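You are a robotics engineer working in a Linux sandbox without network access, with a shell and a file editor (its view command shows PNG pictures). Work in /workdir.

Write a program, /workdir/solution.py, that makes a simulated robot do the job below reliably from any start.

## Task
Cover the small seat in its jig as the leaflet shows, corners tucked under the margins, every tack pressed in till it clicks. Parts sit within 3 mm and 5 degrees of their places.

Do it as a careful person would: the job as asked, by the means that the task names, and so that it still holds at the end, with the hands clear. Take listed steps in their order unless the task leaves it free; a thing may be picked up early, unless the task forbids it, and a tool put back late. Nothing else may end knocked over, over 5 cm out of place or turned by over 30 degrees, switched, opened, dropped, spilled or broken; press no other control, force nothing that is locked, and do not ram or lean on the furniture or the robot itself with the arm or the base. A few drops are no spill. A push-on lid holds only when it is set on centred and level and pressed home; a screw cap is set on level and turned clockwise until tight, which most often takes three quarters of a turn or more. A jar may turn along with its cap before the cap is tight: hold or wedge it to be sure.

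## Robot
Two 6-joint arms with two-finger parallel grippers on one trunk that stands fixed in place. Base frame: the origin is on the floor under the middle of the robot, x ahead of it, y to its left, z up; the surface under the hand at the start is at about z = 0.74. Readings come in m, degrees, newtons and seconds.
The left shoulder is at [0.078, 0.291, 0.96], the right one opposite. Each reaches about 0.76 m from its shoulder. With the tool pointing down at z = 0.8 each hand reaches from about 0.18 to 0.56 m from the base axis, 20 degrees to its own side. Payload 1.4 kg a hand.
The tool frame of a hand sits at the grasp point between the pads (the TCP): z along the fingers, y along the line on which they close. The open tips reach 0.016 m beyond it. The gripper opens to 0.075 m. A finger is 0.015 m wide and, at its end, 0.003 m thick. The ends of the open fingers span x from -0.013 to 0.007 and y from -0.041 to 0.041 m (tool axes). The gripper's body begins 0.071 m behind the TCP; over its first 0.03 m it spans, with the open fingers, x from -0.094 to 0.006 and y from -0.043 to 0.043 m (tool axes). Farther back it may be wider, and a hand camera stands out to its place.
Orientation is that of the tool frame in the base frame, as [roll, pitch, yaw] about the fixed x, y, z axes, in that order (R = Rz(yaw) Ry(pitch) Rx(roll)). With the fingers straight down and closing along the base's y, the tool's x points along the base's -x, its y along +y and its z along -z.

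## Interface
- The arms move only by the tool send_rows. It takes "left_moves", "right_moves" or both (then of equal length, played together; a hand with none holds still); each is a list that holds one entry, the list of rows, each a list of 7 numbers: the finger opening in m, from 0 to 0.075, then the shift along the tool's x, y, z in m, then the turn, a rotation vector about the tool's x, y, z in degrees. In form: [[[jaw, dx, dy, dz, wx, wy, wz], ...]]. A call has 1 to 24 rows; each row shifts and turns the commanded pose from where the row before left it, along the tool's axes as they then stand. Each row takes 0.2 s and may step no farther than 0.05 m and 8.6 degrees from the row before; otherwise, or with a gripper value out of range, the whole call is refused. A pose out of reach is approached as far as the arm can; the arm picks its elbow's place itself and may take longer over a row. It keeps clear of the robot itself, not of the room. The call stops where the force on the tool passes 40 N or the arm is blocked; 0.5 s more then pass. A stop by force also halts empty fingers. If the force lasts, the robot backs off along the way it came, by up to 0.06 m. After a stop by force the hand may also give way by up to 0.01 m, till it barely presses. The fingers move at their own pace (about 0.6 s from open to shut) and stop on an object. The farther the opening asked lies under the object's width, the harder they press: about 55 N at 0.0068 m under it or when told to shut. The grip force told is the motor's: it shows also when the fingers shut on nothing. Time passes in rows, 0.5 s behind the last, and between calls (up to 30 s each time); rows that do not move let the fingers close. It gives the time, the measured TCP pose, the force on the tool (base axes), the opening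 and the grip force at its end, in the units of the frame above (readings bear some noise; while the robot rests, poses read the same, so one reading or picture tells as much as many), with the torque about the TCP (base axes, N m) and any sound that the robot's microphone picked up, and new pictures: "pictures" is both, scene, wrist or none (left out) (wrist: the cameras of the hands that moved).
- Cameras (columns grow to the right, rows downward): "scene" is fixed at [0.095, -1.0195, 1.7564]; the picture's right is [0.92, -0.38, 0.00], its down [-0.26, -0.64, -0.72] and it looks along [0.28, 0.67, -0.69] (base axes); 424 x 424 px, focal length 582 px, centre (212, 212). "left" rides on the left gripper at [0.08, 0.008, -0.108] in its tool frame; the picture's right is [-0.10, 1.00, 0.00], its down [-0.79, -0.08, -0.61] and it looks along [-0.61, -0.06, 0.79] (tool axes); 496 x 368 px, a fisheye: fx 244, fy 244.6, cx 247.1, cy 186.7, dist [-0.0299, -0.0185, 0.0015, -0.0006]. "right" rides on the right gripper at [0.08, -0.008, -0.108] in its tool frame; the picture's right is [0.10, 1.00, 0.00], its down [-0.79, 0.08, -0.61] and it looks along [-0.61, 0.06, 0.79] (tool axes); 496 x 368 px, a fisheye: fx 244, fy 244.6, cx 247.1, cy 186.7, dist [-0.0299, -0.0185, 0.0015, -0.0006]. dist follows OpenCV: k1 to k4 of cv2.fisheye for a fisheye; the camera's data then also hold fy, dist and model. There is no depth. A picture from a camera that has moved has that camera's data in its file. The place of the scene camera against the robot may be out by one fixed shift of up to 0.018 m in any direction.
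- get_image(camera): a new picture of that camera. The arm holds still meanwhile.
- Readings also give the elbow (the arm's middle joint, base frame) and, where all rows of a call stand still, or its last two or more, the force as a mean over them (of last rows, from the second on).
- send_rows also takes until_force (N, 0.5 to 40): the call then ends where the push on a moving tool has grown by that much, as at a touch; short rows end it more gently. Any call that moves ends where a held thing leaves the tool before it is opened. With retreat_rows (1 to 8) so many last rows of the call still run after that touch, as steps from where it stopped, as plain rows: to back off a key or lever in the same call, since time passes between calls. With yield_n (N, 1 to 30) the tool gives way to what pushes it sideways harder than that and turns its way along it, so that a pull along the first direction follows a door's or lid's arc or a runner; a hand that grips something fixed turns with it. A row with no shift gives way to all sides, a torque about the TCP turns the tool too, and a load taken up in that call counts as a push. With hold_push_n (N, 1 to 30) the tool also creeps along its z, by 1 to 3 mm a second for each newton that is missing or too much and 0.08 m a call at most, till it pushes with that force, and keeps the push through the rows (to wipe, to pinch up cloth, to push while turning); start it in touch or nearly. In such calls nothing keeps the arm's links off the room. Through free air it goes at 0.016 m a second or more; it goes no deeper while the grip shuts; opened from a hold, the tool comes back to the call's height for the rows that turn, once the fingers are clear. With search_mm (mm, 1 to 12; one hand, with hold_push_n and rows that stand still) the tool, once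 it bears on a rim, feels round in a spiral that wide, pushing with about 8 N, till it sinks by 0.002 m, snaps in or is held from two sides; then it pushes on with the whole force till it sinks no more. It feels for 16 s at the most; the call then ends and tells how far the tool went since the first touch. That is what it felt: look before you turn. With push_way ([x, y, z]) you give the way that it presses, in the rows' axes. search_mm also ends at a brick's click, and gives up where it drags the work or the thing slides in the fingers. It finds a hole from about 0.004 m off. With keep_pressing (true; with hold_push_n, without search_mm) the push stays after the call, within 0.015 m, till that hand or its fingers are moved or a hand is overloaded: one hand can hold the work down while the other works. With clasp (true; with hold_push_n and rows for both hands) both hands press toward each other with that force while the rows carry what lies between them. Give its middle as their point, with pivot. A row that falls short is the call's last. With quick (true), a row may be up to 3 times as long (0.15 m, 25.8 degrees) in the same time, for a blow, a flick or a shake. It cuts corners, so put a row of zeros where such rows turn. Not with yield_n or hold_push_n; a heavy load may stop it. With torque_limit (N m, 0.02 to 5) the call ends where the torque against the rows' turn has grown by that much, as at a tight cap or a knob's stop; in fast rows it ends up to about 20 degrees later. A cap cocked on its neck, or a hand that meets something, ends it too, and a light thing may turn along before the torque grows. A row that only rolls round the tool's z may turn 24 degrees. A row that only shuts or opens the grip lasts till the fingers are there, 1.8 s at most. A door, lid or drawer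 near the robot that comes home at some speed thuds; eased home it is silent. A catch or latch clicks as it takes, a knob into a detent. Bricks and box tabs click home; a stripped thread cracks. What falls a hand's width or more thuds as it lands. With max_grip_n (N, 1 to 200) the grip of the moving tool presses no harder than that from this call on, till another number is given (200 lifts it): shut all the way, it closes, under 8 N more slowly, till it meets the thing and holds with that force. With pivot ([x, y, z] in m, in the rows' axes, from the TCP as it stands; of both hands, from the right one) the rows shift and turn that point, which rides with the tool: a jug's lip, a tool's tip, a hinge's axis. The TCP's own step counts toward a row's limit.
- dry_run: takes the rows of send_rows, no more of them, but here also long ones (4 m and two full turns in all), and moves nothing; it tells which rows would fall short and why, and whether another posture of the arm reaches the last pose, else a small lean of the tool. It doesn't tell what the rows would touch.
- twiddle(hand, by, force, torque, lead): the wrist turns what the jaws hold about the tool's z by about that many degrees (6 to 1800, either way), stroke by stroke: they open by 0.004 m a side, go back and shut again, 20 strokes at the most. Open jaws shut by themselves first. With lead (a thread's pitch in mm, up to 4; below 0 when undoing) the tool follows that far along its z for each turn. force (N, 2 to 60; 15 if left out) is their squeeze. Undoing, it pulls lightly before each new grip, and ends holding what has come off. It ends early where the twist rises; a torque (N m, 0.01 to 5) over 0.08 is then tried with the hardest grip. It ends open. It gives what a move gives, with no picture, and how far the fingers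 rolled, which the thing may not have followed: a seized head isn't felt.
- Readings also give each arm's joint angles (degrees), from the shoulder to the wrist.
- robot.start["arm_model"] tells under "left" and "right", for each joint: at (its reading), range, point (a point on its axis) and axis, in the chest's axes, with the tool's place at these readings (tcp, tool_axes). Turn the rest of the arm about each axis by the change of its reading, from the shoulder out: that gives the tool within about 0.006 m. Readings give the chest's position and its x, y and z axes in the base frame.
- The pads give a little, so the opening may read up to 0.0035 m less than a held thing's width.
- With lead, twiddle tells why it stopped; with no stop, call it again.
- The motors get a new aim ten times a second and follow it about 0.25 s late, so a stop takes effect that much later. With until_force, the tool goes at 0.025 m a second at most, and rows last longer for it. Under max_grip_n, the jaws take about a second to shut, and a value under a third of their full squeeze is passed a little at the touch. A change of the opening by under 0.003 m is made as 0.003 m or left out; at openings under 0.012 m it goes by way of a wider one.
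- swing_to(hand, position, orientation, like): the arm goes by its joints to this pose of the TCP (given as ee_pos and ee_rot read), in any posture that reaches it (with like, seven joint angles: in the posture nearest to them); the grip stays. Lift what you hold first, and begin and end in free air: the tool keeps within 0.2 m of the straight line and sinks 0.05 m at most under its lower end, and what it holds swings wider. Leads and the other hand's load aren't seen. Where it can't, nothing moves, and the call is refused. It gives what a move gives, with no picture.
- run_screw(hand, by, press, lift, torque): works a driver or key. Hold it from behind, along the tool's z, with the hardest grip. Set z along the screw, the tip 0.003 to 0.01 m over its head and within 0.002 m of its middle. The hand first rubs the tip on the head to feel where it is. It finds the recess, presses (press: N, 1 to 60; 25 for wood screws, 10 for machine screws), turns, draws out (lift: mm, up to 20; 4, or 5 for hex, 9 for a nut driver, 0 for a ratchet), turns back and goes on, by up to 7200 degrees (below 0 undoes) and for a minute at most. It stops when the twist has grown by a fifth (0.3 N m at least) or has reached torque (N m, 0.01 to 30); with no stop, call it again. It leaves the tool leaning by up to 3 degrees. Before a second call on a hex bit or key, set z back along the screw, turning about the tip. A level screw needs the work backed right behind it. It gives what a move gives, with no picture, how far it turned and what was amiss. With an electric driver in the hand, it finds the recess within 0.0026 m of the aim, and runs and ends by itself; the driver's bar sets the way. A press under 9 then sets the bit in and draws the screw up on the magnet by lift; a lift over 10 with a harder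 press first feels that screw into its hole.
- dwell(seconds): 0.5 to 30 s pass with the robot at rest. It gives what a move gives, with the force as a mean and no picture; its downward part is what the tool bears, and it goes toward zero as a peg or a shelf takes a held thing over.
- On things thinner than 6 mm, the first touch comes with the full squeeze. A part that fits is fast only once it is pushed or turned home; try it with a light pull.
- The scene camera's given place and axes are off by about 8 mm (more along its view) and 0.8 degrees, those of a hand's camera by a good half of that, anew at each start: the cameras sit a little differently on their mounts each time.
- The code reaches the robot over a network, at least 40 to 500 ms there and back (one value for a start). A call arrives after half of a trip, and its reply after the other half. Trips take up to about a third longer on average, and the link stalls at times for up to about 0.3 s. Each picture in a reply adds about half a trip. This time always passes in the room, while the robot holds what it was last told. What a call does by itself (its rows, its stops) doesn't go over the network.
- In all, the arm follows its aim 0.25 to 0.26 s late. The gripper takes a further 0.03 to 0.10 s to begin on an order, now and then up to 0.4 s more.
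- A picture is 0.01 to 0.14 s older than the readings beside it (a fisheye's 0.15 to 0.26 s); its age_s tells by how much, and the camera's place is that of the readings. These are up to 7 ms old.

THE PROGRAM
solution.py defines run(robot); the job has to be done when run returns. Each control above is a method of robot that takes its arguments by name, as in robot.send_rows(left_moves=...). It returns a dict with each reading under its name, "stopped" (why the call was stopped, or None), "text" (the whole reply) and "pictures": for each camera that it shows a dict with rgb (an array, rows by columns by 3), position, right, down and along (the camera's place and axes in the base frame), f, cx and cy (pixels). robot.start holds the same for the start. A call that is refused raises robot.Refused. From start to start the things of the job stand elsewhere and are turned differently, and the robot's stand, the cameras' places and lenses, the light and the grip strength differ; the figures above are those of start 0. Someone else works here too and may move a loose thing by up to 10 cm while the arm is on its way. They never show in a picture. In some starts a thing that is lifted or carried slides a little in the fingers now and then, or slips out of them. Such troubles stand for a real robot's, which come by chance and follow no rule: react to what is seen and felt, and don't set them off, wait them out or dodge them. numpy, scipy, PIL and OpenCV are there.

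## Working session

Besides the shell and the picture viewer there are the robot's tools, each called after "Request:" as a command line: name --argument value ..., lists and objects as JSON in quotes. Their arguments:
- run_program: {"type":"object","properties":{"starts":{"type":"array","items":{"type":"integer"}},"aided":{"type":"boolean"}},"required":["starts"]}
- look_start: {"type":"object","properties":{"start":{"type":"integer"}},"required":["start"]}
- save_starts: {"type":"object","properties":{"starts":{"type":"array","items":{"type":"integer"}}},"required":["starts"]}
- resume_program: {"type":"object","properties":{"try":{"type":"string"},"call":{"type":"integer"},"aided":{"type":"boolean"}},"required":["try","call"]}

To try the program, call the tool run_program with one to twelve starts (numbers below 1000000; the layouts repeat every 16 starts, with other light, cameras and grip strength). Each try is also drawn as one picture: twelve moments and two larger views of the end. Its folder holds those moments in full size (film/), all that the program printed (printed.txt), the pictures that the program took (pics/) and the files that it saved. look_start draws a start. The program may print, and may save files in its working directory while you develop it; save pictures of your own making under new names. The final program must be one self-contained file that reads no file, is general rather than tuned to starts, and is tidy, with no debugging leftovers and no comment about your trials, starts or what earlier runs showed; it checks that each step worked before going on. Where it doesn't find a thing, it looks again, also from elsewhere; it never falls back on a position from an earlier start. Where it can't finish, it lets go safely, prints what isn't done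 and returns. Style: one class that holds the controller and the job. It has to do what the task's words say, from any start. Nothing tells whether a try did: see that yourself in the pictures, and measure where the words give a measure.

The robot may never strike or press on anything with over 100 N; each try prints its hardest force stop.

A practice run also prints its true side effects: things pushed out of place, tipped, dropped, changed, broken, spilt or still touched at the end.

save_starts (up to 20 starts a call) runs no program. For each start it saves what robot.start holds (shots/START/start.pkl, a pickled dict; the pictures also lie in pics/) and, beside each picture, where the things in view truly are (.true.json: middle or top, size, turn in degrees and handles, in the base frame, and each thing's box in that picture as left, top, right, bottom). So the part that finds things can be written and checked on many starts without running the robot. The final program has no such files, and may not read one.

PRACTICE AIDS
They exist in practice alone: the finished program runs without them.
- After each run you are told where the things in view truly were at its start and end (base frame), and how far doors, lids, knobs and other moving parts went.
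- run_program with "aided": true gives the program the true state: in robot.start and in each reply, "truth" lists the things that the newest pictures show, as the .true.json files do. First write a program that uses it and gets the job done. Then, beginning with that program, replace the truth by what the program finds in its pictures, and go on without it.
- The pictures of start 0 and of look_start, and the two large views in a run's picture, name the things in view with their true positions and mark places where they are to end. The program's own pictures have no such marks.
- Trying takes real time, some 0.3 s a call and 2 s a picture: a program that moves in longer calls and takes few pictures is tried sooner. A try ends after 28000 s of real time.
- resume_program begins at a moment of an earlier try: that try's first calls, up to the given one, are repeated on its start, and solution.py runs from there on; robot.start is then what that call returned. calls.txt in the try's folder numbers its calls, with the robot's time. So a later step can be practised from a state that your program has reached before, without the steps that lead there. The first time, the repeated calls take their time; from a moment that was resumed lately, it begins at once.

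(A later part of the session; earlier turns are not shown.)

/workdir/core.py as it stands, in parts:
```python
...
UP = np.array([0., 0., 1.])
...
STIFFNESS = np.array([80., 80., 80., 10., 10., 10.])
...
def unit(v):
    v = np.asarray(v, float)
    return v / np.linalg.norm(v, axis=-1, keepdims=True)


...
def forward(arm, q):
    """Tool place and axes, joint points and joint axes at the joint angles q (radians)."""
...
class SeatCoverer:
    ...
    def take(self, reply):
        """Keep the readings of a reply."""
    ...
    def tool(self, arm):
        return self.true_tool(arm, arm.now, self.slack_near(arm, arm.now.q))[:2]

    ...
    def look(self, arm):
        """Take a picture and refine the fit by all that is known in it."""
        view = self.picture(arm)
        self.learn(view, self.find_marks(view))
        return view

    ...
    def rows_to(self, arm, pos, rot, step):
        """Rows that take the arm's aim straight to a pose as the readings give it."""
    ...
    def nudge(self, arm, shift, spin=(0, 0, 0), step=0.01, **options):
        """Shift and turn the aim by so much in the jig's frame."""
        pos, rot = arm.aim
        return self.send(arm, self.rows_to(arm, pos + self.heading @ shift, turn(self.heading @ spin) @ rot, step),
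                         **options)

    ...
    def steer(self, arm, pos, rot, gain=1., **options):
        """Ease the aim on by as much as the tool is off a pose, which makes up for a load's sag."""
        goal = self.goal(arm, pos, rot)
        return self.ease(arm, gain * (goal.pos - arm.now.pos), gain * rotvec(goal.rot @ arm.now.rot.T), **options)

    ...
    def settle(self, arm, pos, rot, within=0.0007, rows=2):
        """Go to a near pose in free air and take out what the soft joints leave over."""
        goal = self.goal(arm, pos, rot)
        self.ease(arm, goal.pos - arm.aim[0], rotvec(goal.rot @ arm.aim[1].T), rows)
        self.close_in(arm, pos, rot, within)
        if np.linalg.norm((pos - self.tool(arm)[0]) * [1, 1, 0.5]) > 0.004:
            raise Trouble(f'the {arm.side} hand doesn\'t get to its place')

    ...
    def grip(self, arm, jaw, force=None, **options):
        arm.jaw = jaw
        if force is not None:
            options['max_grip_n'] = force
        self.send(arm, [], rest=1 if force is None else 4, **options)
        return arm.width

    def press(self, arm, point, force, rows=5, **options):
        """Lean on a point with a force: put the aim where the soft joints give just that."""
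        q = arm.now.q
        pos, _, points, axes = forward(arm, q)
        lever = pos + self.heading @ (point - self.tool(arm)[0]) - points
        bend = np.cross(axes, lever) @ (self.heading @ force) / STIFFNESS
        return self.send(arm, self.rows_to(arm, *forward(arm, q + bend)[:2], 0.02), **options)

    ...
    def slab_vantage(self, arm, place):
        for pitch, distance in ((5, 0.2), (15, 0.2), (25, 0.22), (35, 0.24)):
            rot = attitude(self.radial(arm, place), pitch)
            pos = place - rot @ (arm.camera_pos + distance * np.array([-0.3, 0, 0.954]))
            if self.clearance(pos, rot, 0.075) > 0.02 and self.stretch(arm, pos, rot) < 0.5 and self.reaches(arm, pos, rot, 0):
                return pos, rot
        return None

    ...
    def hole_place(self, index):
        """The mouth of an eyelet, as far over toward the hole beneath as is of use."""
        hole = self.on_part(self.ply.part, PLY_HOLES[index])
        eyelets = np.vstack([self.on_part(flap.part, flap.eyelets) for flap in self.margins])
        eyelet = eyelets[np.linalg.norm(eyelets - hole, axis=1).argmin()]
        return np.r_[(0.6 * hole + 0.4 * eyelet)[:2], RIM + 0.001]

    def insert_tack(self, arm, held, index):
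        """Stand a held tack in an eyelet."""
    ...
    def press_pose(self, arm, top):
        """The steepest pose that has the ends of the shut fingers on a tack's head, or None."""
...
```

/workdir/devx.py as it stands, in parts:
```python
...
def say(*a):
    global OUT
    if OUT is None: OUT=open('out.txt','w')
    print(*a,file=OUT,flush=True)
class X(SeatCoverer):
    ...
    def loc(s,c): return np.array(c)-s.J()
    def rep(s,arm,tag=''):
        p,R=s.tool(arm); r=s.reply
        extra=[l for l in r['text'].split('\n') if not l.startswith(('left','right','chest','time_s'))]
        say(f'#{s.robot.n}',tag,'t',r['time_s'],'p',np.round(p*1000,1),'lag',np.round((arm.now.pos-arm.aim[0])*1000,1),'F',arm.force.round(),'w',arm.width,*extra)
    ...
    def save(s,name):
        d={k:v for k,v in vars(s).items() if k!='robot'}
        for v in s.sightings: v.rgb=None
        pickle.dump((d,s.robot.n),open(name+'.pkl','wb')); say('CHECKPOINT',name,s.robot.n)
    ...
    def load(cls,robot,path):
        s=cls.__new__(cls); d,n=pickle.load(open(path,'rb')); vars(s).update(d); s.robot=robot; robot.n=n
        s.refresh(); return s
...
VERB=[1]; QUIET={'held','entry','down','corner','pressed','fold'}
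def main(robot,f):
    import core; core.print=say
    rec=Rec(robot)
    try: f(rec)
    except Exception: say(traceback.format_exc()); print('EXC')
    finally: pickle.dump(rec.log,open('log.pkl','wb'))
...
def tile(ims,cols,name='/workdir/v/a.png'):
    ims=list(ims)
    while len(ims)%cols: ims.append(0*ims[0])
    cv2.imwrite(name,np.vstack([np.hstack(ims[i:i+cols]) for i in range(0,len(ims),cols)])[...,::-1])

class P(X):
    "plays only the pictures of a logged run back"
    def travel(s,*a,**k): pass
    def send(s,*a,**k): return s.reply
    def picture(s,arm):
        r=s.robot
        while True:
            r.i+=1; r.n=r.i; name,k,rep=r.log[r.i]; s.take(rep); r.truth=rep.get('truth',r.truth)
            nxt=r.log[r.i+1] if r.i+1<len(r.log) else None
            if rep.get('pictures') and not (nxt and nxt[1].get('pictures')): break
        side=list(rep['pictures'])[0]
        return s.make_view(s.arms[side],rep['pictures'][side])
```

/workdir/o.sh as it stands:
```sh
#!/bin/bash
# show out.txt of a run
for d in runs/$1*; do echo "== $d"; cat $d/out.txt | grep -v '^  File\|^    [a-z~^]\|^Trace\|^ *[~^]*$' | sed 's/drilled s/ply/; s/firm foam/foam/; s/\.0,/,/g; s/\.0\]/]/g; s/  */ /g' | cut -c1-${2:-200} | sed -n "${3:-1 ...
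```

```bash
cd /workdir && cat > pv.py <<'EOF'
from devx import *
import sys
# pv.py RUN cols scale l,t,r,b first last
run,cols,sc=sys.argv[1],int(sys.argv[2]),float(sys.argv[3]); l,t,r_,b=map(int,sys.argv[4].split(','))
import glob
log=pickle.load(open(glob.glob(f'runs/{run}*/log.pkl')[0],'rb')); off=int(sys.argv[5]); ims=[]
want=sys.argv[6:]
for i,(n,k,r) in enumerate(log):
    ok=any((int(w.split('-')[0])<=i+off<=int(w.split('-')[-1])) for w in want)
    if r.get('pictures') and ok and i:
        for p in r['pictures'].values():
            im=cv2.resize((255*(p['rgb'][t:b,l:r_]/255)**0.7).astype(np.uint8),None,fx=sc,fy=sc,interpolation=cv2.INTER_CUBIC); cv2.putText(im,str(i+off),(2,12),0,0.45,(255,0,0)); ims.append(im)
tile(ims,cols)
EOF
python3 pv.py 027 4 2 170,70,330,210 146 178-208; python3 - <<'EOF'
import pickle
log=pickle.load(open('/workdir/runs/027_start0/log.pkl','rb'))
for i in range(199,205):
    r=log[i-146][2]; print(i,[(t['name'][:12],t['centre'],t.get('tilt')) for t in r.get('truth',[]) if ('tack' in t['name'] and t['centre'][2]>0.78) or 'ply' in t['name'] or 'cover' in t['name']], r['right_joint angles'])
print(list(r))
EOF
```

```text
199 [('drilled seat', [0.51, -0.078, 0.79], 0), ('press tack', [0.586, -0.137, 0.799], 0), ('sewn linen c', [0.51, -0.079, 0.774], 0)] [16.4, 53.9, 0.0, 61.8, 37.3, 88.8, 5.3]
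200 [('drilled seat', [0.509, -0.078, 0.789], 0), ('press tack', [0.585, -0.138, 0.798], 0), ('sewn linen c', [0.51, -0.079, 0.774], 0)] [16.3, 54.4, 0.0, 61.4, 38.0, 88.9, 5.2]
201 [('drilled seat', [0.509, -0.078, 0.788], 0), ('press tack', [0.585, -0.138, 0.796], 3), ('sewn linen c', [0.51, -0.079, 0.774], 0)] [16.2, 54.5, 0.0, 61.8, 38.0, 88.9, 5.1]
202 [('drilled seat', [0.509, -0.078, 0.788], 0), ('press tack', [0.585, -0.138, 0.796], 3), ('sewn linen c', [0.51, -0.079, 0.774], 0)] [16.2, 54.7, 0.0, 61.9, 38.3, 89.0, 5.0]
203 [('drilled seat', [0.509, -0.078, 0.788], 0), ('press tack', [0.585, -0.138, 0.796], 3), ('sewn linen c', [0.51, -0.079, 0.774], 0)] [16.3, 54.9, 0.0, 62.2, 38.4, 89.3, 4.8]
204 [('drilled seat', [0.509, -0.078, 0.788], 0), ('press tack', [0.585, -0.138, 0.797], 1), ('sewn linen c', [0.51, -0.079, 0.774], 0)] [16.5, 53.6, 0.0, 63.2, 36.4, 89.3, 4.8]
['stopped', 'text', 'time_s', 'left_ee_pos', 'left_ee_rot', 'left_contact_force', 'left_mean force', 'left_ft_torque', 'left_width', 'left_grip_force', 'left_joint angles', 'left_elbow', 'right_ee_pos', 'right_ee_rot', 'right_contact_force', 'right_mean force', 'right_ft_torque', 'right_width', 'right_grip_force', 'right_joint angles', 'right_elbow', "right joints allow a turn about the tool's z of", 'chest position', 'chest axes', 'stops so far', 'stopped in row 4 (right hand)', 'truth', 'pictures']
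```

View /workdir/v/a.png

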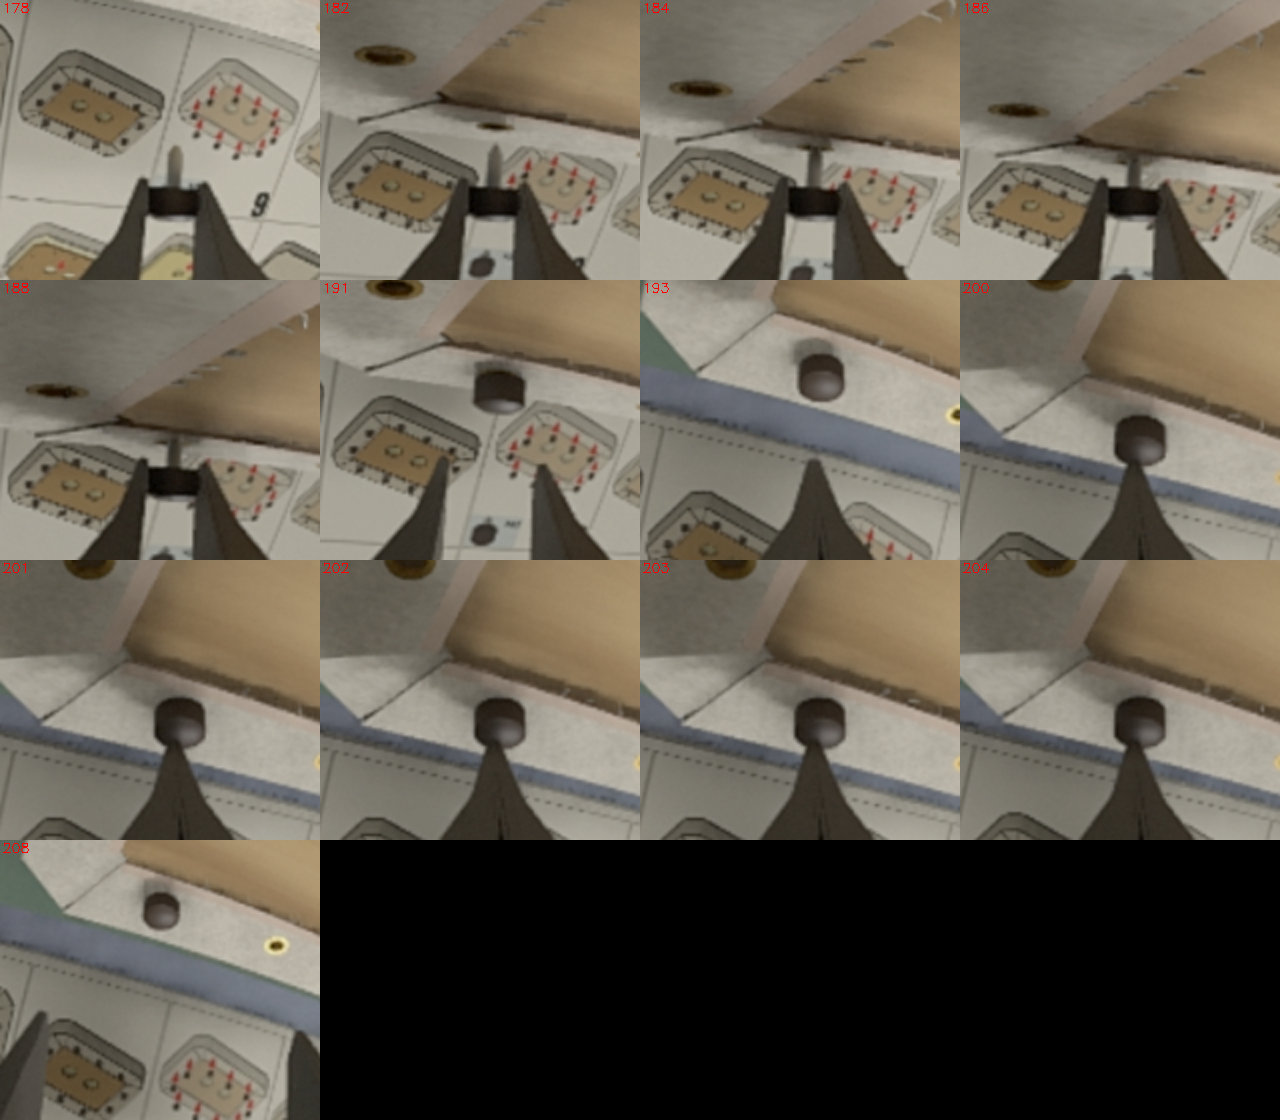

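```bash
cd /workdir && cat > solution.py <<'EOF'
import sys; sys.path.insert(0,'/workdir')
from devx import *
def job(r):
    s=X.load(r,'/workdir/runs/027_start0/stood.pkl'); VERB[0]=0
    A=s.arms['right']; L=s.arms['left']
    def tr():
        T=r.get_image(camera='scene')['truth']
        say('     ',[(t['name'][:12],np.round(s.loc(t['centre'])*1000).tolist(),t.get('tilt'),t.get('now')) for t in T if ('tack' in t['name'] and t['centre'][2]>0.78) or 'ply' in t['name'] or 'foam' in t['name'] or 'back linen' in t['name']])
    top=s.hole_place(0)+0.012*UP; pos,rot=s.press_pose(A,top)
    s.travel(L,*s.slab_vantage(L,np.array([0.03,0.04,0.05])),jaw=0.075) if 0 else None
    s.travel(A,pos+0.025*UP,rot,jaw=0.); s.look(A); s.settle(A,pos+0.004*UP,rot,rows=3); s.rep(A,'over'); tr()
    s.nudge(A,-0.006*UP,step=0.002); s.rep(A,'touch'); tr()
    for F in (15,30,30):
        R=s.tool(A)[1]
        s.send(A,[],rest=12,hold_push_n=F,push_way=[float(v) for v in R.T@-UP],keep_pressing=True,pictures='wrist'); s.rep(A,f'hold {F}'); tr()
        if 'click' in s.reply['text']: break
    A.aim=A.now.pos,A.now.rot
    s.nudge(A,0.05*UP); s.rep(A,'up');s.nudge(A,0.05*UP); s.rep(A,'up'); tr()
def run(robot): main(robot,job)
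EOF
```

```text
(no output)
```

Request:
resume_program --try "027_start0" --call 191 --aided true

```text
start 0: the program ran to its end; ended at 480 s after 18 calls; force stops 0; side effects: none; picture: runs/028_start0/film.png
truly, at the start (base frame, m): firm foam slab middle [0.535, 0.225, 0.775], turned -90.0 degrees; drilled seat ply middle [0.535, -0.385, 0.765], turned -90.0 degrees; press tack middle [0.369, 0.065, 0.76], turned 102.0 degrees; press tack middle [0.4, 0.233, 0.76], turned 176.0 degrees; press tack middle [0.331, 0.334, 0.76], turned -90.0 degrees; press tack middle [0.453, 0.385, 0.748], turned 67.0 degrees; press tack middle [0.41, 0.267, 0.76], turned 49.0 degrees; press tack middle [0.34, -0.099, 0.76], turned -162.0 degrees; press tack middle [0.287, -0.024, 0.751], turned 170.0 degrees; press tack middle [0.334, -0.478, 0.76], turned 177.0 degrees; press tack middle [0.323, -0.291, 0.76], turned -22.0 degrees; press tack middle [0.315, -0.232, 0.76], turned -87.0 degrees; front linen margin middle [0.403, -0.08, 0.812], turned to -35.1 degrees (shut -60.0, open 93.0); front right linen corner middle [0.418, -0.197, 0.811], turned to -35.1 degrees (shut -60.0, open 93.0); front left linen corner middle [0.418, 0.037, 0.811], turned to -35.1 degrees (shut -60.0, open 93.0); right linen margin middle [0.51, -0.211, 0.812], turned to -35.1 degrees (shut -60.0, open 93.0)
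truly, at the end (base frame, m): firm foam slab middle [0.51, -0.078, 0.771], turned -90.0 degrees; drilled seat ply middle [0.512, -0.078, 0.79], turned -90.0 degrees; press tack middle [0.373, 0.065, 0.76], turned 15.0 degrees; press tack middle [0.4, 0.236, 0.76], turned 90.0 degrees; press tack middle [0.335, 0.334, 0.76], turned -3.0 degrees; press tack middle [0.453, 0.385, 0.748], turned 67.0 degrees; press tack middle [0.413, 0.265, 0.76], turned -37.0 degrees; press tack middle [0.589, -0.137, 0.799], turned 173.0 degrees; press tack middle [0.287, -0.024, 0.751], turned 170.0 degrees; press tack middle [0.334, -0.475, 0.76], turned 90.0 degrees; press tack middle [0.325, -0.288, 0.76], turned 65.0 degrees; press tack middle [0.319, -0.232, 0.76], turned 0.0 degrees; back right linen corner middle [0.584, -0.176, 0.796], turned to 90.7 degrees (shut -60.0, open 93.0); back linen margin middle [0.59, -0.079, 0.798], turned to 91.2 degrees (shut -60.0, open 93.0); right linen margin middle [0.512, -0.183, 0.798], turned to 91.2 degrees (shut -60.0, open 93.0); sewn linen cover middle [0.511, -0.079, 0.774], turned -90.0 degrees
truly, parts that move: front linen margin turns from -60 (shut) to 93 (open) degrees: -35.1 at the start, -35.1 to 91.2 on the way, 91.2 at the end; front right linen corner turns from -60 (shut) to 93 (open) degrees: -35.1 at the start, -35.1 to 90.7 on the way, 90.7 at the end; front left linen corner turns from -60 (shut) to 93 (open) degrees: -35.1 at the start, -35.1 to 90.7 on the way, 90.7 at the end; right linen margin turns from -60 (shut) to 93 (open) degrees: -35.1 at the start, -35.1 to 91.3 on the way, 91.2 at the end; back linen margin turns from -60 (shut) to 93 (open) degrees: 91.2 at the start, 91 to 93 on the way, 91.2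 at the end; back right linen corner turns from -60 (shut) to 93 (open) degrees: 90.7 at the start, 90.6 to 93 on the way, 90.7 at the end; back left linen corner turns from -60 (shut) to 93 (open) degrees: 90.7 at the start, 90.7 to 90.7 on the way, 90.7 at the end
```

```bash
cd /workdir && ./o.sh 028 360; tail -n 3 runs/027_start0/calls.txt | cut -c1-200
```

```text
== runs/028_start0
#197 over t 464.6 p [ 73. -60.4 79.2] lag [ 1.3 -1.9 1. ] F [-0. 0. -0.] w 0.0
 [('foam sl', [-1, 2, 19], 0, None), ('plyeat', [0, 2, 38], 0, None), ('press tack', [76, -57, 47], 0, None), ('back linen m', [79, 1, 46], None, 91.0)]
#199 touch t 466.3 p [ 73.5 -60.7 76.3] lag [ 1.8 -1.8 4.2] F [4. 1. 0.] w 0.0
 [('foam sl', [-1, 2, 19], 0, None), ('plyeat', [0, 2, 38], 0, None), ('press tack', [76, -57, 47], 0, None), ('back linen m', [79, 1, 46], None, 91.0)]
#201 hold 15 t 469.5 p [ 78.3 -58.5 71.3] lag [ 6.5 0.7 -0.7] F [-1. -1. 11.] w 0.0
 [('foam sl', [-1, 2, 18], 0, None), ('plyeat', [1, 2, 36], 0, None), ('press tack', [78, -57, 45], 0, None), ('back linen m', [80, 1, 45], None, 93.0)]
#203 hold 30 t 472.8 p [ 79. -56.8 67.9] lag [ 7.2 2.4 -4.1] F [-12. -4. 26.] w 0.0
 [('foam sl', [0, 2, 18], 0, None), ('plyeat', [2, 2, 36], 0, None), ('press tack', [79, -57, 45], 1, None), ('back linen m', [80, 1, 45], None, 93.0)]
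#205 hold 30 t 476.1 p [ 79.3 -56.6 66.4] lag [ 7.5 2.6 -5.6] F [-14. -5. 29.] w 0.0
 [('foam sl', [0, 2, 18], 0, None), ('plyeat', [2, 2, 37], 0, None), ('press tack', [79, -57, 45], 1, None), ('back linen m', [80, 1, 45], None, 93.0)]
#207 up t 478.3 p [ 78.7 -57.1 70.2] lag [ -0.6 -0.5 -46.2] F [-10. -4. 14.] w 0.0
#208 up t 480.1 p [ 79.2 -56. 85.5] lag [ -0.1 0.6 -80.9] F [-4. -1. 1.] w 0.0
 [('foam sl', [0, 2, 19], 0, None), ('plyeat', [2, 2, 38], 0, None), ('press tack', [79, -57, 47], 0, None), ('back linen m', [80, 1, 46], None, 91.3)]
206 479.9 s send_rows
207 481.5 s send_rows
208 482.4 s send_rows
```

```bash
cd /workdir && python3 - <<'EOF'
import pickle,collections,glob
for run in ('027_start0','028_start0','025_start0','025_start2'):
    log=pickle.load(open(f'/workdir/runs/{run}/log.pkl','rb'))
    c=collections.defaultdict(list)
    for i,(n,k,r) in enumerate(log):
        for l in r['text'].split('\n'): c[l.split(':')[0]].append(i)
    print(run,{k:v[:4] for k,v in c.items() if len(v)<len(log)*0.3})
log=pickle.load(open(f'/workdir/runs/028_start0/log.pkl','rb'))
print(log[12][2]['text']); print([t for t in log[13][2]['truth'] if 'ply' in t['name'] or 'cover' in t['name'] or 'jig' in t['name'] or ('tack' in t['name'] and t['centre'][2]>0.78)])
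EOF
ls v | head -50; ls start0/pics
```

```text
027_start0 {'stops so far': [58, 59, 60, 61], 'stopped in row 4 (right hand)': [58]}
028_start0 {'right_still pressing with': [10, 12, 14]}
025_start0 {}
025_start2 {"left joints allow a turn about the tool's z of": [3, 4, 5, 28], 'stopped in row 8 (right hand)': [206]}
time_s: 472.8
left_ee_pos: [0.2504, 0.5079, 0.9985]
left_ee_rot: [-179.7, 1.9, -138.2]
left_contact_force: [-0.3, -0.2, -0.2]
left_mean force: [-0.15, 0.04, 0.14]
left_ft_torque: [0.03, 0.01, -0.01]
left_width: 0.0
left_grip_force: 12.9
left_joint angles: [-47.0, 10.1, 0.0, 89.1, 78.9, 89.6, -5.2]
left_elbow: [0.1051, 0.3481, 1.22]
right_ee_pos: [0.5898, -0.1335, 0.8209]
right_ee_rot: [176.1, 28.3, -169.5]
right_contact_force: [-12.0, -3.7, 25.6]
right_mean force: [-8.41, -3.1, 22.02]
right_still pressing with: 30
right_ft_torque: [-0.14, 0.2, 0.06]
right_width: 0.0
right_grip_force: 35.1
right_joint angles: [16.7, 54.3, 0.0, 63.6, 33.6, 89.1, 5.5]
right_elbow: [0.284, -0.2329, 1.1142]
right joints allow a turn about the tool's z of: [110.0, -120.0]
chest position: [-0.0008, -0.0002, 0.9599]
chest axes: [[1.0, 0.0, 0.0008], [0.0, 1.0, 0.0], [-0.0008, 0.0, 1.0]]
[{'name': 'drilled seat ply', 'centre': [0.512, -0.078, 0.788], 'size': [0.238, 0.188, 0.009], 'yaw': -89.0, 'tilt': 0, 'foot_top_z': [0.784, 0.793]}, {'name': 'press tack', 'centre': [0.589, -0.137, 0.797], 'size': [0.016, 0.016, 0.022], 'yaw': 172.0, 'tilt': 1, 'foot_top_z': [0.786, 0.808]}, {'name': 'sewn linen cover', 'centre': [0.511, -0.079, 0.774], 'size': [0.246, 0.196, 0.043], 'yaw': -90.0, 'tilt': 0, 'foot_top_z': [0.752, 0.795]}]
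a.png
all0.png
all1.png
b.png
c.png
cal_005_start0.pkl
cal_005_start7.pkl
d.png
s0_left.png
s0_right.png
s0_scene.png
views14.pkl
000_left.json
000_left.png
000_right.json
000_right.png
000_scene.json
000_scene.png
```

```bash
cd /workdir && python3 pv.py 027 1 2.6 0,60,496,300 146 178 191
```

```text
(no output)
```

View /workdir/v/a.png

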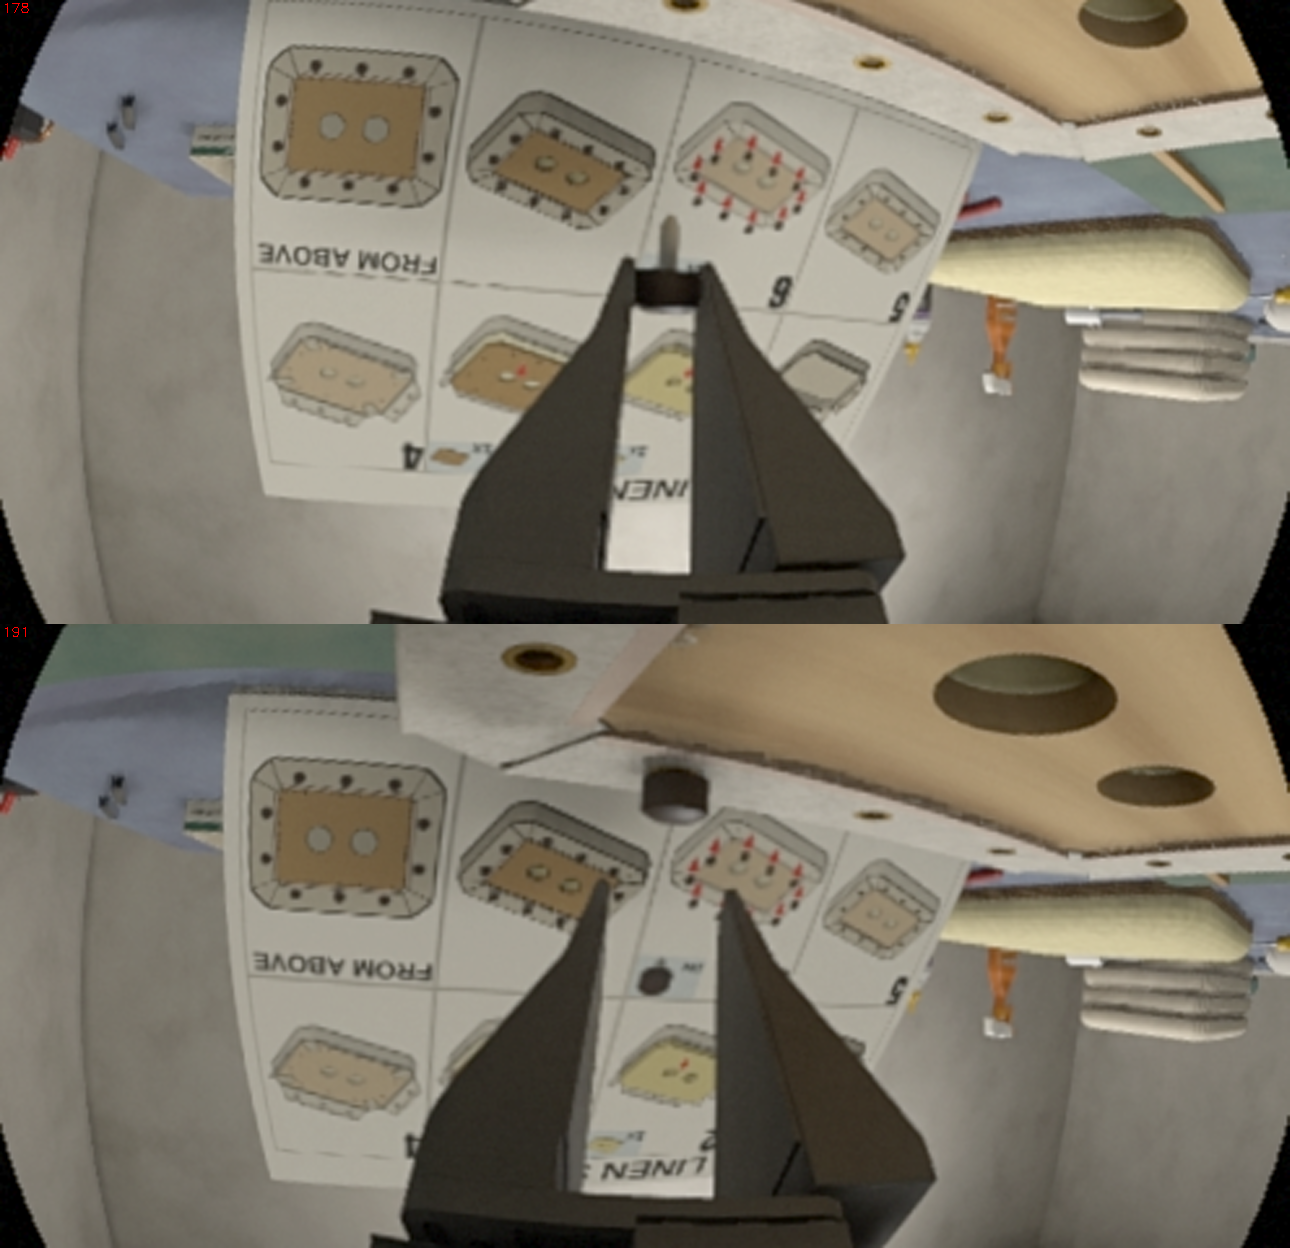

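```bash
cd /workdir && cat > solution.py <<'EOF'
import sys; sys.path.insert(0,'/workdir')
from devx import *
def job(r):
    s=X.load(r,'/workdir/runs/027_start0/stood.pkl'); VERB[0]=0
    A=s.arms['right']; L=s.arms['left']
    s.take(r.start); A.aim=A.now.pos,A.now.rot; A.jaw=0.
    def tr():
        T=r.get_image(camera='scene')['truth']
        say('     ',[(t['name'][:12],np.round(s.loc(t['centre'])*1000).tolist(),t.get('tilt'),t.get('now')) for t in T if ('tack' in t['name'] and t['centre'][2]>0.78) or 'ply' in t['name'] or 'back linen' in t['name']])
    top=np.array([0.079,-0.057,0.058]); pos,rot=s.press_pose(A,top)
    pos=pos-0.0065*UP
    s.travel(A,pos+0.03*UP,rot,jaw=0.028); s.look(A); s.settle(A,pos+0.008*UP,rot,rows=3); s.steer(A,pos,rot); s.grip(A,0,60); s.rep(A,'grip'); tr()
    s.nudge(A,0.007*UP,step=0.002); s.rep(A,'pull'); tr()
    s.nudge(A,-0.009*UP,step=0.002); s.rep(A,'back'); tr()
    for F in (10,20,26,30,34,38):
        s.press(A,top,-F*UP,rest=2); s.rep(A,f'push {F}'); tr()
        if s.reply['stopped']: break
    s.press(A,top,0*UP); s.grip(A,0.028)
    s.nudge(A,0.04*UP); s.rep(A,'up'); tr()
def run(robot): main(robot,job)
EOF
```

```text
(no output)
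```

Request:
resume_program --try "028_start0" --call 208 --aided true

```text
start 0: the program ran to its end; ended at 508 s after 22 calls; force stops 0; side effects: none; picture: runs/029_start0/film.png
truly, at the start (base frame, m): firm foam slab middle [0.535, 0.225, 0.775], turned -90.0 degrees; drilled seat ply middle [0.535, -0.385, 0.765], turned -90.0 degrees; press tack middle [0.369, 0.065, 0.76], turned 102.0 degrees; press tack middle [0.4, 0.233, 0.76], turned 176.0 degrees; press tack middle [0.331, 0.334, 0.76], turned -90.0 degrees; press tack middle [0.453, 0.385, 0.748], turned 67.0 degrees; press tack middle [0.41, 0.267, 0.76], turned 49.0 degrees; press tack middle [0.34, -0.099, 0.76], turned -162.0 degrees; press tack middle [0.287, -0.024, 0.751], turned 170.0 degrees; press tack middle [0.334, -0.478, 0.76], turned 177.0 degrees; press tack middle [0.323, -0.291, 0.76], turned -22.0 degrees; press tack middle [0.315, -0.232, 0.76], turned -87.0 degrees; front linen margin middle [0.403, -0.08, 0.812], turned to -35.1 degrees (shut -60.0, open 93.0); front right linen corner middle [0.418, -0.197, 0.811], turned to -35.1 degrees (shut -60.0, open 93.0); front left linen corner middle [0.418, 0.037, 0.811], turned to -35.1 degrees (shut -60.0, open 93.0); right linen margin middle [0.51, -0.211, 0.812], turned to -35.1 degrees (shut -60.0, open 93.0)
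truly, at the end (base frame, m): firm foam slab middle [0.51, -0.078, 0.771], turned -90.0 degrees; drilled seat ply middle [0.511, -0.078, 0.79], turned -90.0 degrees; press tack middle [0.373, 0.065, 0.76], turned 15.0 degrees; press tack middle [0.4, 0.236, 0.76], turned 90.0 degrees; press tack middle [0.335, 0.334, 0.76], turned -3.0 degrees; press tack middle [0.453, 0.385, 0.748], turned 67.0 degrees; press tack middle [0.413, 0.265, 0.76], turned -37.0 degrees; press tack middle [0.587, -0.137, 0.799], turned 173.0 degrees; press tack middle [0.287, -0.024, 0.751], turned 170.0 degrees; press tack middle [0.334, -0.475, 0.76], turned 90.0 degrees; press tack middle [0.325, -0.288, 0.76], turned 65.0 degrees; press tack middle [0.319, -0.232, 0.76], turned 0.0 degrees; back right linen corner middle [0.584, -0.176, 0.796], turned to 90.7 degrees (shut -60.0, open 93.0); back linen margin middle [0.59, -0.079, 0.798], turned to 91.2 degrees (shut -60.0, open 93.0); right linen margin middle [0.512, -0.183, 0.798], turned to 91.2 degrees (shut -60.0, open 93.0); sewn linen cover middle [0.511, -0.079, 0.774], turned -90.0 degrees
truly, parts that move: front linen margin turns from -60 (shut) to 93 (open) degrees: -35.1 at the start, -35.1 to -35.1 on the way, -35.1 at the end; front right linen corner turns from -60 (shut) to 93 (open) degrees: -35.1 at the start, -35.1 to -35.1 on the way, -35.1 at the end; front left linen corner turns from -60 (shut) to 93 (open) degrees: -35.1 at the start, -35.1 to -35.1 on the way, -35.1 at the end; right linen margin turns from -60 (shut) to 93 (open) degrees: -35.1 at the start, -35.1 to 91.3 on the way, 91.2 at the end; back right linen corner turns from -60 (shut) to 93 (open) degrees: 90.6 at the start, 90.6 to 93 on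 the way, 90.7 at the end; back linen margin turns from -60 (shut) to 93 (open) degrees: 91 at the start, 91 to 93 on the way, 91.2 at the end
```

```bash
cd /workdir && ./o.sh 029 360
```

```text
== runs/029_start0
#198 grip t 494.0 p [ 76.6 -57.2 67.5] lag [ -2.7 1.8 -12.3] F [ 1. -0. -0.] w 0.0139
 [('plyeat', [2, 2, 38], 0, None), ('press tack', [78, -57, 47], 0, None), ('back linen m', [80, 1, 46], None, 91.2)]
#200 pull t 495.7 p [ 76.3 -57.8 70.4] lag [ -2.9 1.2 -16.5] F [ 1. 1. -0.] w 0.0139
 [('plyeat', [2, 2, 38], 0, None), ('press tack', [78, -57, 49], 0, None), ('back linen m', [80, 1, 46], None, 91.2)]
#202 back t 497.5 p [ 76.7 -57.1 67.1] lag [ -2.6 1.9 -10.7] F [-0. 1. 0.] w 0.0139
 [('plyeat', [2, 2, 38], 0, None), ('press tack', [78, -57, 47], 0, None), ('back linen m', [80, 1, 46], None, 91.1)]
#204 push 10 t 499.5 p [ 74.4 -57.9 62.2] lag [35.7 12.5 43.7] F [-1. -0. 11.] w 0.0139
 [('plyeat', [1, 2, 36], 0, None), ('press tack', [77, -58, 45], 0, None), ('back linen m', [80, 1, 45], None, 93.0)]
#206 push 20 t 501.5 p [ 70.7 -59.3 56.6] lag [77.1 26. 84.1] F [-2. -0. 21.] w 0.0139
 [('plyeat', [1, 2, 36], 0, None), ('press tack', [77, -57, 44], 2, None), ('back linen m', [80, 1, 45], None, 93.0)]
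#208 push 26 t 503.4 p [ 75.7 -58.1 64. ] lag [0. 0. 0.] F [-2. -1. 3.] w 0.0139 stops so far: 1 stopped in row 5 (right hand): the arm was blocked; the commanded pose is now the measured one
 [('plyeat', [1, 2, 36], 0, None), ('press tack', [78, -57, 45], 3, None), ('back linen m', [80, 1, 45], None, 93.0)]
#212 up t 507.3 p [ 69.2 -59.8 86.9] lag [ -6.4 -1.9 -17. ] F [-2. 0. -0.] w 0.0281 stops so far: 1
 [('plyeat', [1, 2, 38], 0, None), ('press tack', [77, -57, 47], 0, None), ('back linen m', [80, 1, 46], None, 91.2)]
```

```bash
cd /workdir && cat > solution.py <<'EOF'
import sys; sys.path.insert(0,'/workdir')
from devx import *
def job(r):
    s=X.load(r,'/workdir/runs/027_start0/stood.pkl'); VERB[0]=0
    A=s.arms['right']; L=s.arms['left']
    def tr():
        T=r.get_image(camera='scene')['truth']
        say('     ',[(t['name'][:12],np.round(s.loc(t['centre'])*1000).tolist(),t.get('tilt'),t.get('now')) for t in T if ('tack' in t['name'] and t['centre'][2]>0.78) or 'ply' in t['name'] or 'back linen' in t['name']])
    top=s.hole_place(0)+0.012*UP; pos,rot=s.press_pose(A,top)
    s.travel(A,pos+0.025*UP,rot,jaw=0.); s.look(A); s.settle(A,pos+0.004*UP,rot,rows=3); s.rep(A,'over'); tr()
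    s.nudge(A,-0.006*UP,step=0.002); s.rep(A,'touch')
    q=A.now.q; p0,_,points,axes=forward(A,q); lever=p0+s.heading@(top-s.tool(A)[0])-points
    bend=np.cross(axes,lever)@(-UP)/STIFFNESS; say(np.degrees(bend))
    s.send(A,s.rows_to(A,*forward(A,q+20*bend)[:2],0.02)); s.rep(A,'20')
    for F in (24,28,32,35,38):
        w=unit(forward(A,q+F*bend)[0]-p0); rows=s.rows_to(A,*forward(A,q+F*bend)[:2],0.02)
        s.send(A,rows,rest=6,hold_push_n=float(F*-w[2]),push_way=[float(v) for v in A.aim[1].T@w],keep_pressing=True); s.rep(A,f'hold {F} {w} {A.now.rot[:,2]}'); say(s.reply['right_mean force']); tr()
        if s.reply['stopped']: break
    if not s.reply['stopped']: s.send(A,s.rows_to(A,*forward(A,q)[:2],0.02)); s.rep(A,'off')
    s.nudge(A,0.04*UP); s.rep(A,'up'); tr()
def run(robot): main(robot,job)
EOF
```

```text
(no output)
```

Request:
resume_program --try "027_start0" --call 191 --aided true

```text
start 0: the program ran to its end; ended at 478 s after 16 calls; force stops 0; side effects: none; picture: runs/030_start0/film.png
truly, at the start (base frame, m): firm foam slab middle [0.535, 0.225, 0.775], turned -90.0 degrees; drilled seat ply middle [0.535, -0.385, 0.765], turned -90.0 degrees; press tack middle [0.369, 0.065, 0.76], turned 102.0 degrees; press tack middle [0.4, 0.233, 0.76], turned 176.0 degrees; press tack middle [0.331, 0.334, 0.76], turned -90.0 degrees; press tack middle [0.453, 0.385, 0.748], turned 67.0 degrees; press tack middle [0.41, 0.267, 0.76], turned 49.0 degrees; press tack middle [0.34, -0.099, 0.76], turned -162.0 degrees; press tack middle [0.287, -0.024, 0.751], turned 170.0 degrees; press tack middle [0.334, -0.478, 0.76], turned 177.0 degrees; press tack middle [0.323, -0.291, 0.76], turned -22.0 degrees; press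 tack middle [0.315, -0.232, 0.76], turned -87.0 degrees; front linen margin middle [0.403, -0.08, 0.812], turned to -35.1 degrees (shut -60.0, open 93.0); front right linen corner middle [0.418, -0.197, 0.811], turned to -35.1 degrees (shut -60.0, open 93.0); front left linen corner middle [0.418, 0.037, 0.811], turned to -35.1 degrees (shut -60.0, open 93.0); right linen margin middle [0.51, -0.211, 0.812], turned to -35.1 degrees (shut -60.0, open 93.0)
truly, at the end (base frame, m): firm foam slab middle [0.508, -0.078, 0.771], turned -90.0 degrees; drilled seat ply middle [0.509, -0.078, 0.79], turned -90.0 degrees; press tack middle [0.372, 0.065, 0.76], turned 15.0 degrees; press tack middle [0.4, 0.236, 0.76], turned 90.0 degrees; press tack middle [0.335, 0.334, 0.76], turned -3.0 degrees; press tack middle [0.453, 0.385, 0.748], turned 67.0 degrees; press tack middle [0.413, 0.265, 0.76], turned -37.0 degrees; press tack middle [0.585, -0.138, 0.799], turned 170.0 degrees; press tack middle [0.287, -0.024, 0.751], turned 170.0 degrees; press tack middle [0.334, -0.475, 0.76], turned 90.0 degrees; press tack middle [0.325, -0.288, 0.76], turned 65.0 degrees; press tack middle [0.318, -0.232, 0.76], turned 0.0 degrees; back right linen corner middle [0.582, -0.176, 0.796], turned to 90.7 degrees (shut -60.0, open 93.0); back linen margin middle [0.589, -0.079, 0.798], turned to 91.2 degrees (shut -60.0, open 93.0); right linen margin middle [0.51, -0.183, 0.798], turned to 91.2 degrees (shut -60.0, open 93.0); sewn linen cover middle [0.51, -0.079, 0.774], turned -90.0 degrees
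truly, parts that move: front linen margin turns from -60 (shut) to 93 (open) degrees: -35.1 at the start, -35.1 to -35.1 on the way, -35.1 at the end; front right linen corner turns from -60 (shut) to 93 (open) degrees: -35.1 at the start, -35.1 to -35.1 on the way, -35.1 at the end; front left linen corner turns from -60 (shut) to 93 (open) degrees: -35.1 at the start, -35.1 to -35.1 on the way, -35.1 at the end; right linen margin turns from -60 (shut) to 93 (open) degrees: -35.1 at the start, -35.1 to 91.2 on the way, 91.2 at the end; back right linen corner turns from -60 (shut) to 93 (open) degrees: 90.6 at the start, 90.6 to 93 on the way, 90.7 at the end; back linen margin turns from -60 (shut) to 93 (open) degrees: 91 at the start, 91 to 93 on the way, 91.2 at the end
```

```bash
cd /workdir && ./o.sh 030 360
```

```text
== runs/030_start0
#198 over t 467.1 p [ 73.3 -59.4 81.7] lag [ 1.5 -1.4 1.9] F [-0. -0. 0.] w 0.0
 [('plyeat', [0, 2, 38], 0, None), ('press tack', [76, -57, 47], 0, None), ('back linen m', [79, 1, 46], None, 91.0)]
#200 touch t 468.8 p [ 73.1 -59.6 76.6] lag [ 1.3 -1.6 2.8] F [ 0. -1. 1.] w 0.0
[ 0. 0.3806 0.2267 0.3955 0.0426 -0.0154]
#201 20 t 470.6 p [ 66.6 -63.2 67.5] lag [71.1 22.6 79.9] F [-1. 1. 16.] w 0.0
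#202 hold 24 [-0.6595 -0.2187 -0.7192] [ 0.3893 0.1346 -0.9112] t 472.9 p [ 64.4 -64.1 64.4] lag [86.2 27.4 91. ] F [ 0. 0. 22.] w 0.0
[1.4, 0.89, 22.52]
 [('plyeat', [-1, 2, 36], 0, None), ('press tack', [75, -58, 44], 3, None), ('back linen m', [79, 1, 45], None, 93.0)]
#204 hold 28 [-0.6778 -0.2244 -0.7002] [ 0.4281 0.1493 -0.8913] t 475.8 p [ 70.6 -61.2 72.8] lag [0. 0. 0.] F [-3. -1. 4.] w 0.0 stops so far: 1 stopped in row 8 (right hand): the arm was blocked (hand on something outside); the commanded pose is now the measured one
[1.1, 1.1, 26.1]
 [('plyeat', [-1, 2, 36], 0, None), ('press tack', [76, -58, 45], 1, None), ('back linen m', [79, 1, 45], None, 93.0)]
#206 up t 477.6 p [ 62. -63.9 93.1] lag [ -8.8 -2.7 -19.9] F [-1. -0. -1.] w 0.0 stops so far: 1
 [('plyeat', [-1, 2, 38], 0, None), ('press tack', [75, -58, 47], 0, None), ('back linen m', [79, 1, 46], None, 91.2)]
```

```bash
cd /workdir && cat > solution.py <<'EOF'
import sys; sys.path.insert(0,'/workdir')
from devx import *
def job(r):
    s=X.load(r,'/workdir/runs/027_start0/held.pkl'); VERB[0]=0
    A=s.arms['right']; L=s.arms['left']
    def tr():
        T=r.get_image(camera='scene')['truth']
        say('     ',[(t['name'][:12],np.round(s.loc(t['centre'])*1000).tolist(),t.get('tilt'),t.get('now')) for t in T if ('tack' in t['name'] and t['centre'][2]>0.78) or 'ply' in t['name'] or 'front linen' in t['name']])
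    s.insert_tack(A,s.held,3); s.save('stood')
    top=s.hole_place(3)+0.012*UP; pos,rot=s.press_pose(A,top)
    s.travel(A,pos+0.025*UP,rot,jaw=0.); s.look(A); s.settle(A,pos+0.004*UP,rot,rows=3); s.rep(A,'over'); tr()
    s.nudge(A,-0.006*UP,step=0.002); s.rep(A,'touch')
    q=A.now.q; p0,_,points,axes=forward(A,q); lever=p0+s.heading@(top-s.tool(A)[0])-points
    bend=np.cross(axes,lever)@(-UP)/STIFFNESS; say(np.degrees(bend))
    for F in (12,20,26,31,35,38,41,44):
        s.send(A,s.rows_to(A,*forward(A,q+F*bend)[:2],0.02),rest=3); s.rep(A,f'push {F}'); tr()
        if s.reply['stopped']: break
    if not s.reply['stopped']: s.send(A,s.rows_to(A,*forward(A,q)[:2],0.02)); s.rep(A,'off')
    s.nudge(A,0.04*UP); s.rep(A,'up'); tr()
def run(robot): main(robot,job)
EOF
```

```text
(no output)
```

Request:
resume_program --try "027_start0" --call 175 --aided true

```text
start 0: the program ran to its end; ended at 466 s after 35 calls; force stops 0; side effects: none; picture: runs/031_start0/film.png
truly, at the start (base frame, m): firm foam slab middle [0.535, 0.225, 0.775], turned -90.0 degrees; drilled seat ply middle [0.535, -0.385, 0.765], turned -90.0 degrees; press tack middle [0.369, 0.065, 0.76], turned 102.0 degrees; press tack middle [0.4, 0.233, 0.76], turned 176.0 degrees; press tack middle [0.331, 0.334, 0.76], turned -90.0 degrees; press tack middle [0.453, 0.385, 0.748], turned 67.0 degrees; press tack middle [0.41, 0.267, 0.76], turned 49.0 degrees; press tack middle [0.34, -0.099, 0.76], turned -162.0 degrees; press tack middle [0.287, -0.024, 0.751], turned 170.0 degrees; press tack middle [0.334, -0.478, 0.76], turned 177.0 degrees; press tack middle [0.323, -0.291, 0.76], turned -22.0 degrees; press tack middle [0.315, -0.232, 0.76], turned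 -87.0 degrees; front linen margin middle [0.403, -0.08, 0.812], turned to -35.1 degrees (shut -60.0, open 93.0); front right linen corner middle [0.418, -0.197, 0.811], turned to -35.1 degrees (shut -60.0, open 93.0); front left linen corner middle [0.418, 0.037, 0.811], turned to -35.1 degrees (shut -60.0, open 93.0); right linen margin middle [0.51, -0.211, 0.812], turned to -35.1 degrees (shut -60.0, open 93.0)
truly, at the end (base frame, m): firm foam slab middle [0.51, -0.078, 0.771], turned -90.0 degrees; drilled seat ply middle [0.51, -0.078, 0.79], turned -90.0 degrees; press tack middle [0.372, 0.065, 0.76], turned 15.0 degrees; press tack middle [0.4, 0.236, 0.76], turned 90.0 degrees; press tack middle [0.335, 0.334, 0.76], turned -3.0 degrees; press tack middle [0.453, 0.385, 0.748], turned 67.0 degrees; press tack middle [0.413, 0.265, 0.76], turned -37.0 degrees; press tack middle [0.434, -0.139, 0.799], turned 179.0 degrees; press tack middle [0.287, -0.024, 0.751], turned 170.0 degrees; press tack middle [0.334, -0.475, 0.76], turned 90.0 degrees; press tack middle [0.325, -0.288, 0.76], turned 65.0 degrees; press tack middle [0.318, -0.232, 0.76], turned 0.0 degrees; front right linen corner middle [0.437, -0.177, 0.796], turned to 90.7 degrees (shut -60.0, open 93.0); front linen margin middle [0.43, -0.079, 0.798], turned to 91.2 degrees (shut -60.0, open 93.0); right linen margin middle [0.509, -0.184, 0.798], turned to 91.2 degrees (shut -60.0, open 93.0); covering jig middle [0.48, -0.08, 0.753], turned -90.0 degrees
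truly, parts that move: front linen margin turns from -60 (shut) to 93 (open) degrees: -35.1 at the start, -35.1 to 93 on the way, 91.2 at the end; front right linen corner turns from -60 (shut) to 93 (open) degrees: -35.1 at the start, -35.1 to 93 on the way, 90.7 at the end; front left linen corner turns from -60 (shut) to 93 (open) degrees: -35.1 at the start, -35.1 to 90.7 on the way, 90.7 at the end; right linen margin turns from -60 (shut) to 93 (open) degrees: -35.1 at the start, -35.1 to 91.3 on the way, 91.2 at the end; back linen margin turns from -60 (shut) to 93 (open) degrees: 91.2 at the start, 91.2 to 91.2 on the way, 91.2 at the end; back right linen corner turns from -60 (shut) to 93 (open) degrees: 90.7 at the start, 90.7 to 90.7 on the way, 90.7 at the end; back left linen corner turns from -60 (shut) to 93 (open) degrees: 90.7 at the start, 90.7 to 90.7 on the way, 90.7 at the end
```

```bash
cd /workdir && ./o.sh 031 360
```

```text
== runs/031_start0
#178 carried t 427.9 p [-86. -62.6 123.6] lag [ 0.2 -0.4 1.1] F [1. 1. 0.] w 0.0148
 mid [-76.4 -58.4 109.1] 4 truth [-77. -58. 110.] 5 177.0
#180 over [-85.7 -62.8 72.5] t 431.9 p [-85.6 -63.4 76.3] lag [ 0.1 -0.6 -0.2] F [1. 0. 0.] w 0.0148
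 mid [-76. -59.3 61.8] 4 truth [-77. -59. 62.] 5 177.0
#182 tried t 435.6 p [-86. -63.1 68.2] lag [-0.3 -0.5 0.5] F [-0. -1. -0.] w 0.0148
 mid [-76.4 -59. 53.6] 4 truth [-78. -59. 54.] 5 177.0
#184 in t 437.8 p [-84.7 -62.6 64.5] lag [0.9 0.2 1.8] F [ 0. 0. -0.] w 0.0148
 mid [-75. -58.4 50. ] 4 truth [-76. -58. 50.] 5 177.0
#187 left t 440.9 p [-86.6 -63.5 87.1] lag [-1.8 -1.4 -2.4] F [ 1. -0. -1.] w 0.0258
 mid [-77. -59.4 72.6] 4 truth [-77. -58. 47.] 0 177.0
CHECKPOINT stood 187
#190 over t 449.5 p [-77.2 -59.6 80.3] lag [-0.3 -0.3 0.8] F [0. 0. 0.] w 0.0
 [('plyeat', [-1, 2, 38], 0, None), ('press tack', [-77, -58, 47], 0, None), ('front linen ', [-80, 1, 46], None, 91.1)]
#192 touch t 451.1 p [-75.6 -60.3 76.5] lag [ 1.5 -1.4 3. ] F [3. 1. 0.] w 0.0
[ 0. 0.2771 0.1546 -0.1133 0.0565 -0.0095]
#193 push 12 t 452.8 p [-75.8 -60.6 71.8] lag [11.9 6.8 24.6] F [-0. 0. 8.] w 0.0
 [('plyeat', [-1, 2, 36], 0, None), ('press tack', [-77, -58, 44], 2, None), ('front linen ', [-80, 1, 45], None, 93.0)]
#195 push 20 t 454.6 p [-75.5 -61.3 70.8] lag [21.3 11.6 42.5] F [-0. 0. 16.] w 0.0
 [('plyeat', [0, 2, 36], 0, None), ('press tack', [-77, -58, 44], 3, None), ('front linen ', [-80, 1, 45], None, 93.0)]
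#197 push 26 t 456.2 p [-76. -61.5 69.7] lag [28.3 15.7 55.1] F [ 1. -0. 22.] w 0.0
 [('plyeat', [-1, 2, 36], 0, None), ('press tack', [-77, -58, 44], 3, None), ('front linen ', [-80, 1, 45], None, 93.0)]
#199 push 31 t 457.9 p [-77.7 -62.3 67.8] lag [33.2 18.8 64.2] F [ 1. 1. 28.] w 0.0
 [('plyeat', [-1, 2, 36], 0, None), ('press tack', [-77, -59, 44], 3, None), ('front linen ', [-80, 1, 45], None, 93.0)]
#201 push 35 t 459.5 p [-79.2 -63.2 63.7] lag [37.1 21. 68.8] F [ 0. 1. 29.] w 0.0
 [('plyeat', [-1, 2, 36], 0, None), ('press tack', [-77, -59, 44], 3, None), ('front linen ', [-80, 1, 45], None, 93.0)]
#203 push 38 t 461.1 p [-79.2 -63.5 63.3] lag [41.4 23. 74.8] F [ 1. 2. 33.] w 0.0
 [('plyeat', [-1, 2, 36], 0, None), ('press tack', [-77, -59, 44], 3, None), ('front linen ', [-80, 1, 45], None, 93.0)]
#205 push 41 t 462.7 p [-79.2 -63.7 62.8] lag [45.9 25.2 80.5] F [ 1. 1. 34.] w 0.0
 [('plyeat', [-1, 1, 36], 0, None), ('press tack', [-77, -59, 44], 3, None), ('front linen ', [-80, 1, 45], None, 93.0)]
#207 push 44 t 464.1 p [-79. -62. 73.4] lag [0. 0. 0.] F [ 0. -1. 2.] w 0.0 stops so far: 1 stopped in row 3 (right hand): the arm was blocked (hand on something outside); the commanded pose is now the measured one
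 [('plyeat', [-1, 1, 37], 0, None), ('press tack', [-77, -59, 45], 1, None), ('front linen ', [-80, 1, 45], None, 93.0)]
#209 up t 465.9 p [-80.2 -62.8 99.2] lag [ -1.2 -1.1 -14.2] F [-0. -1. -0.] w 0.0 stops so far: 1
 [('plyeat', [0, 2, 38], 0, None), ('press tack', [-76, -59, 47], 0, None), ('front linen ', [-80, 1, 46], None, 91.2)]
```

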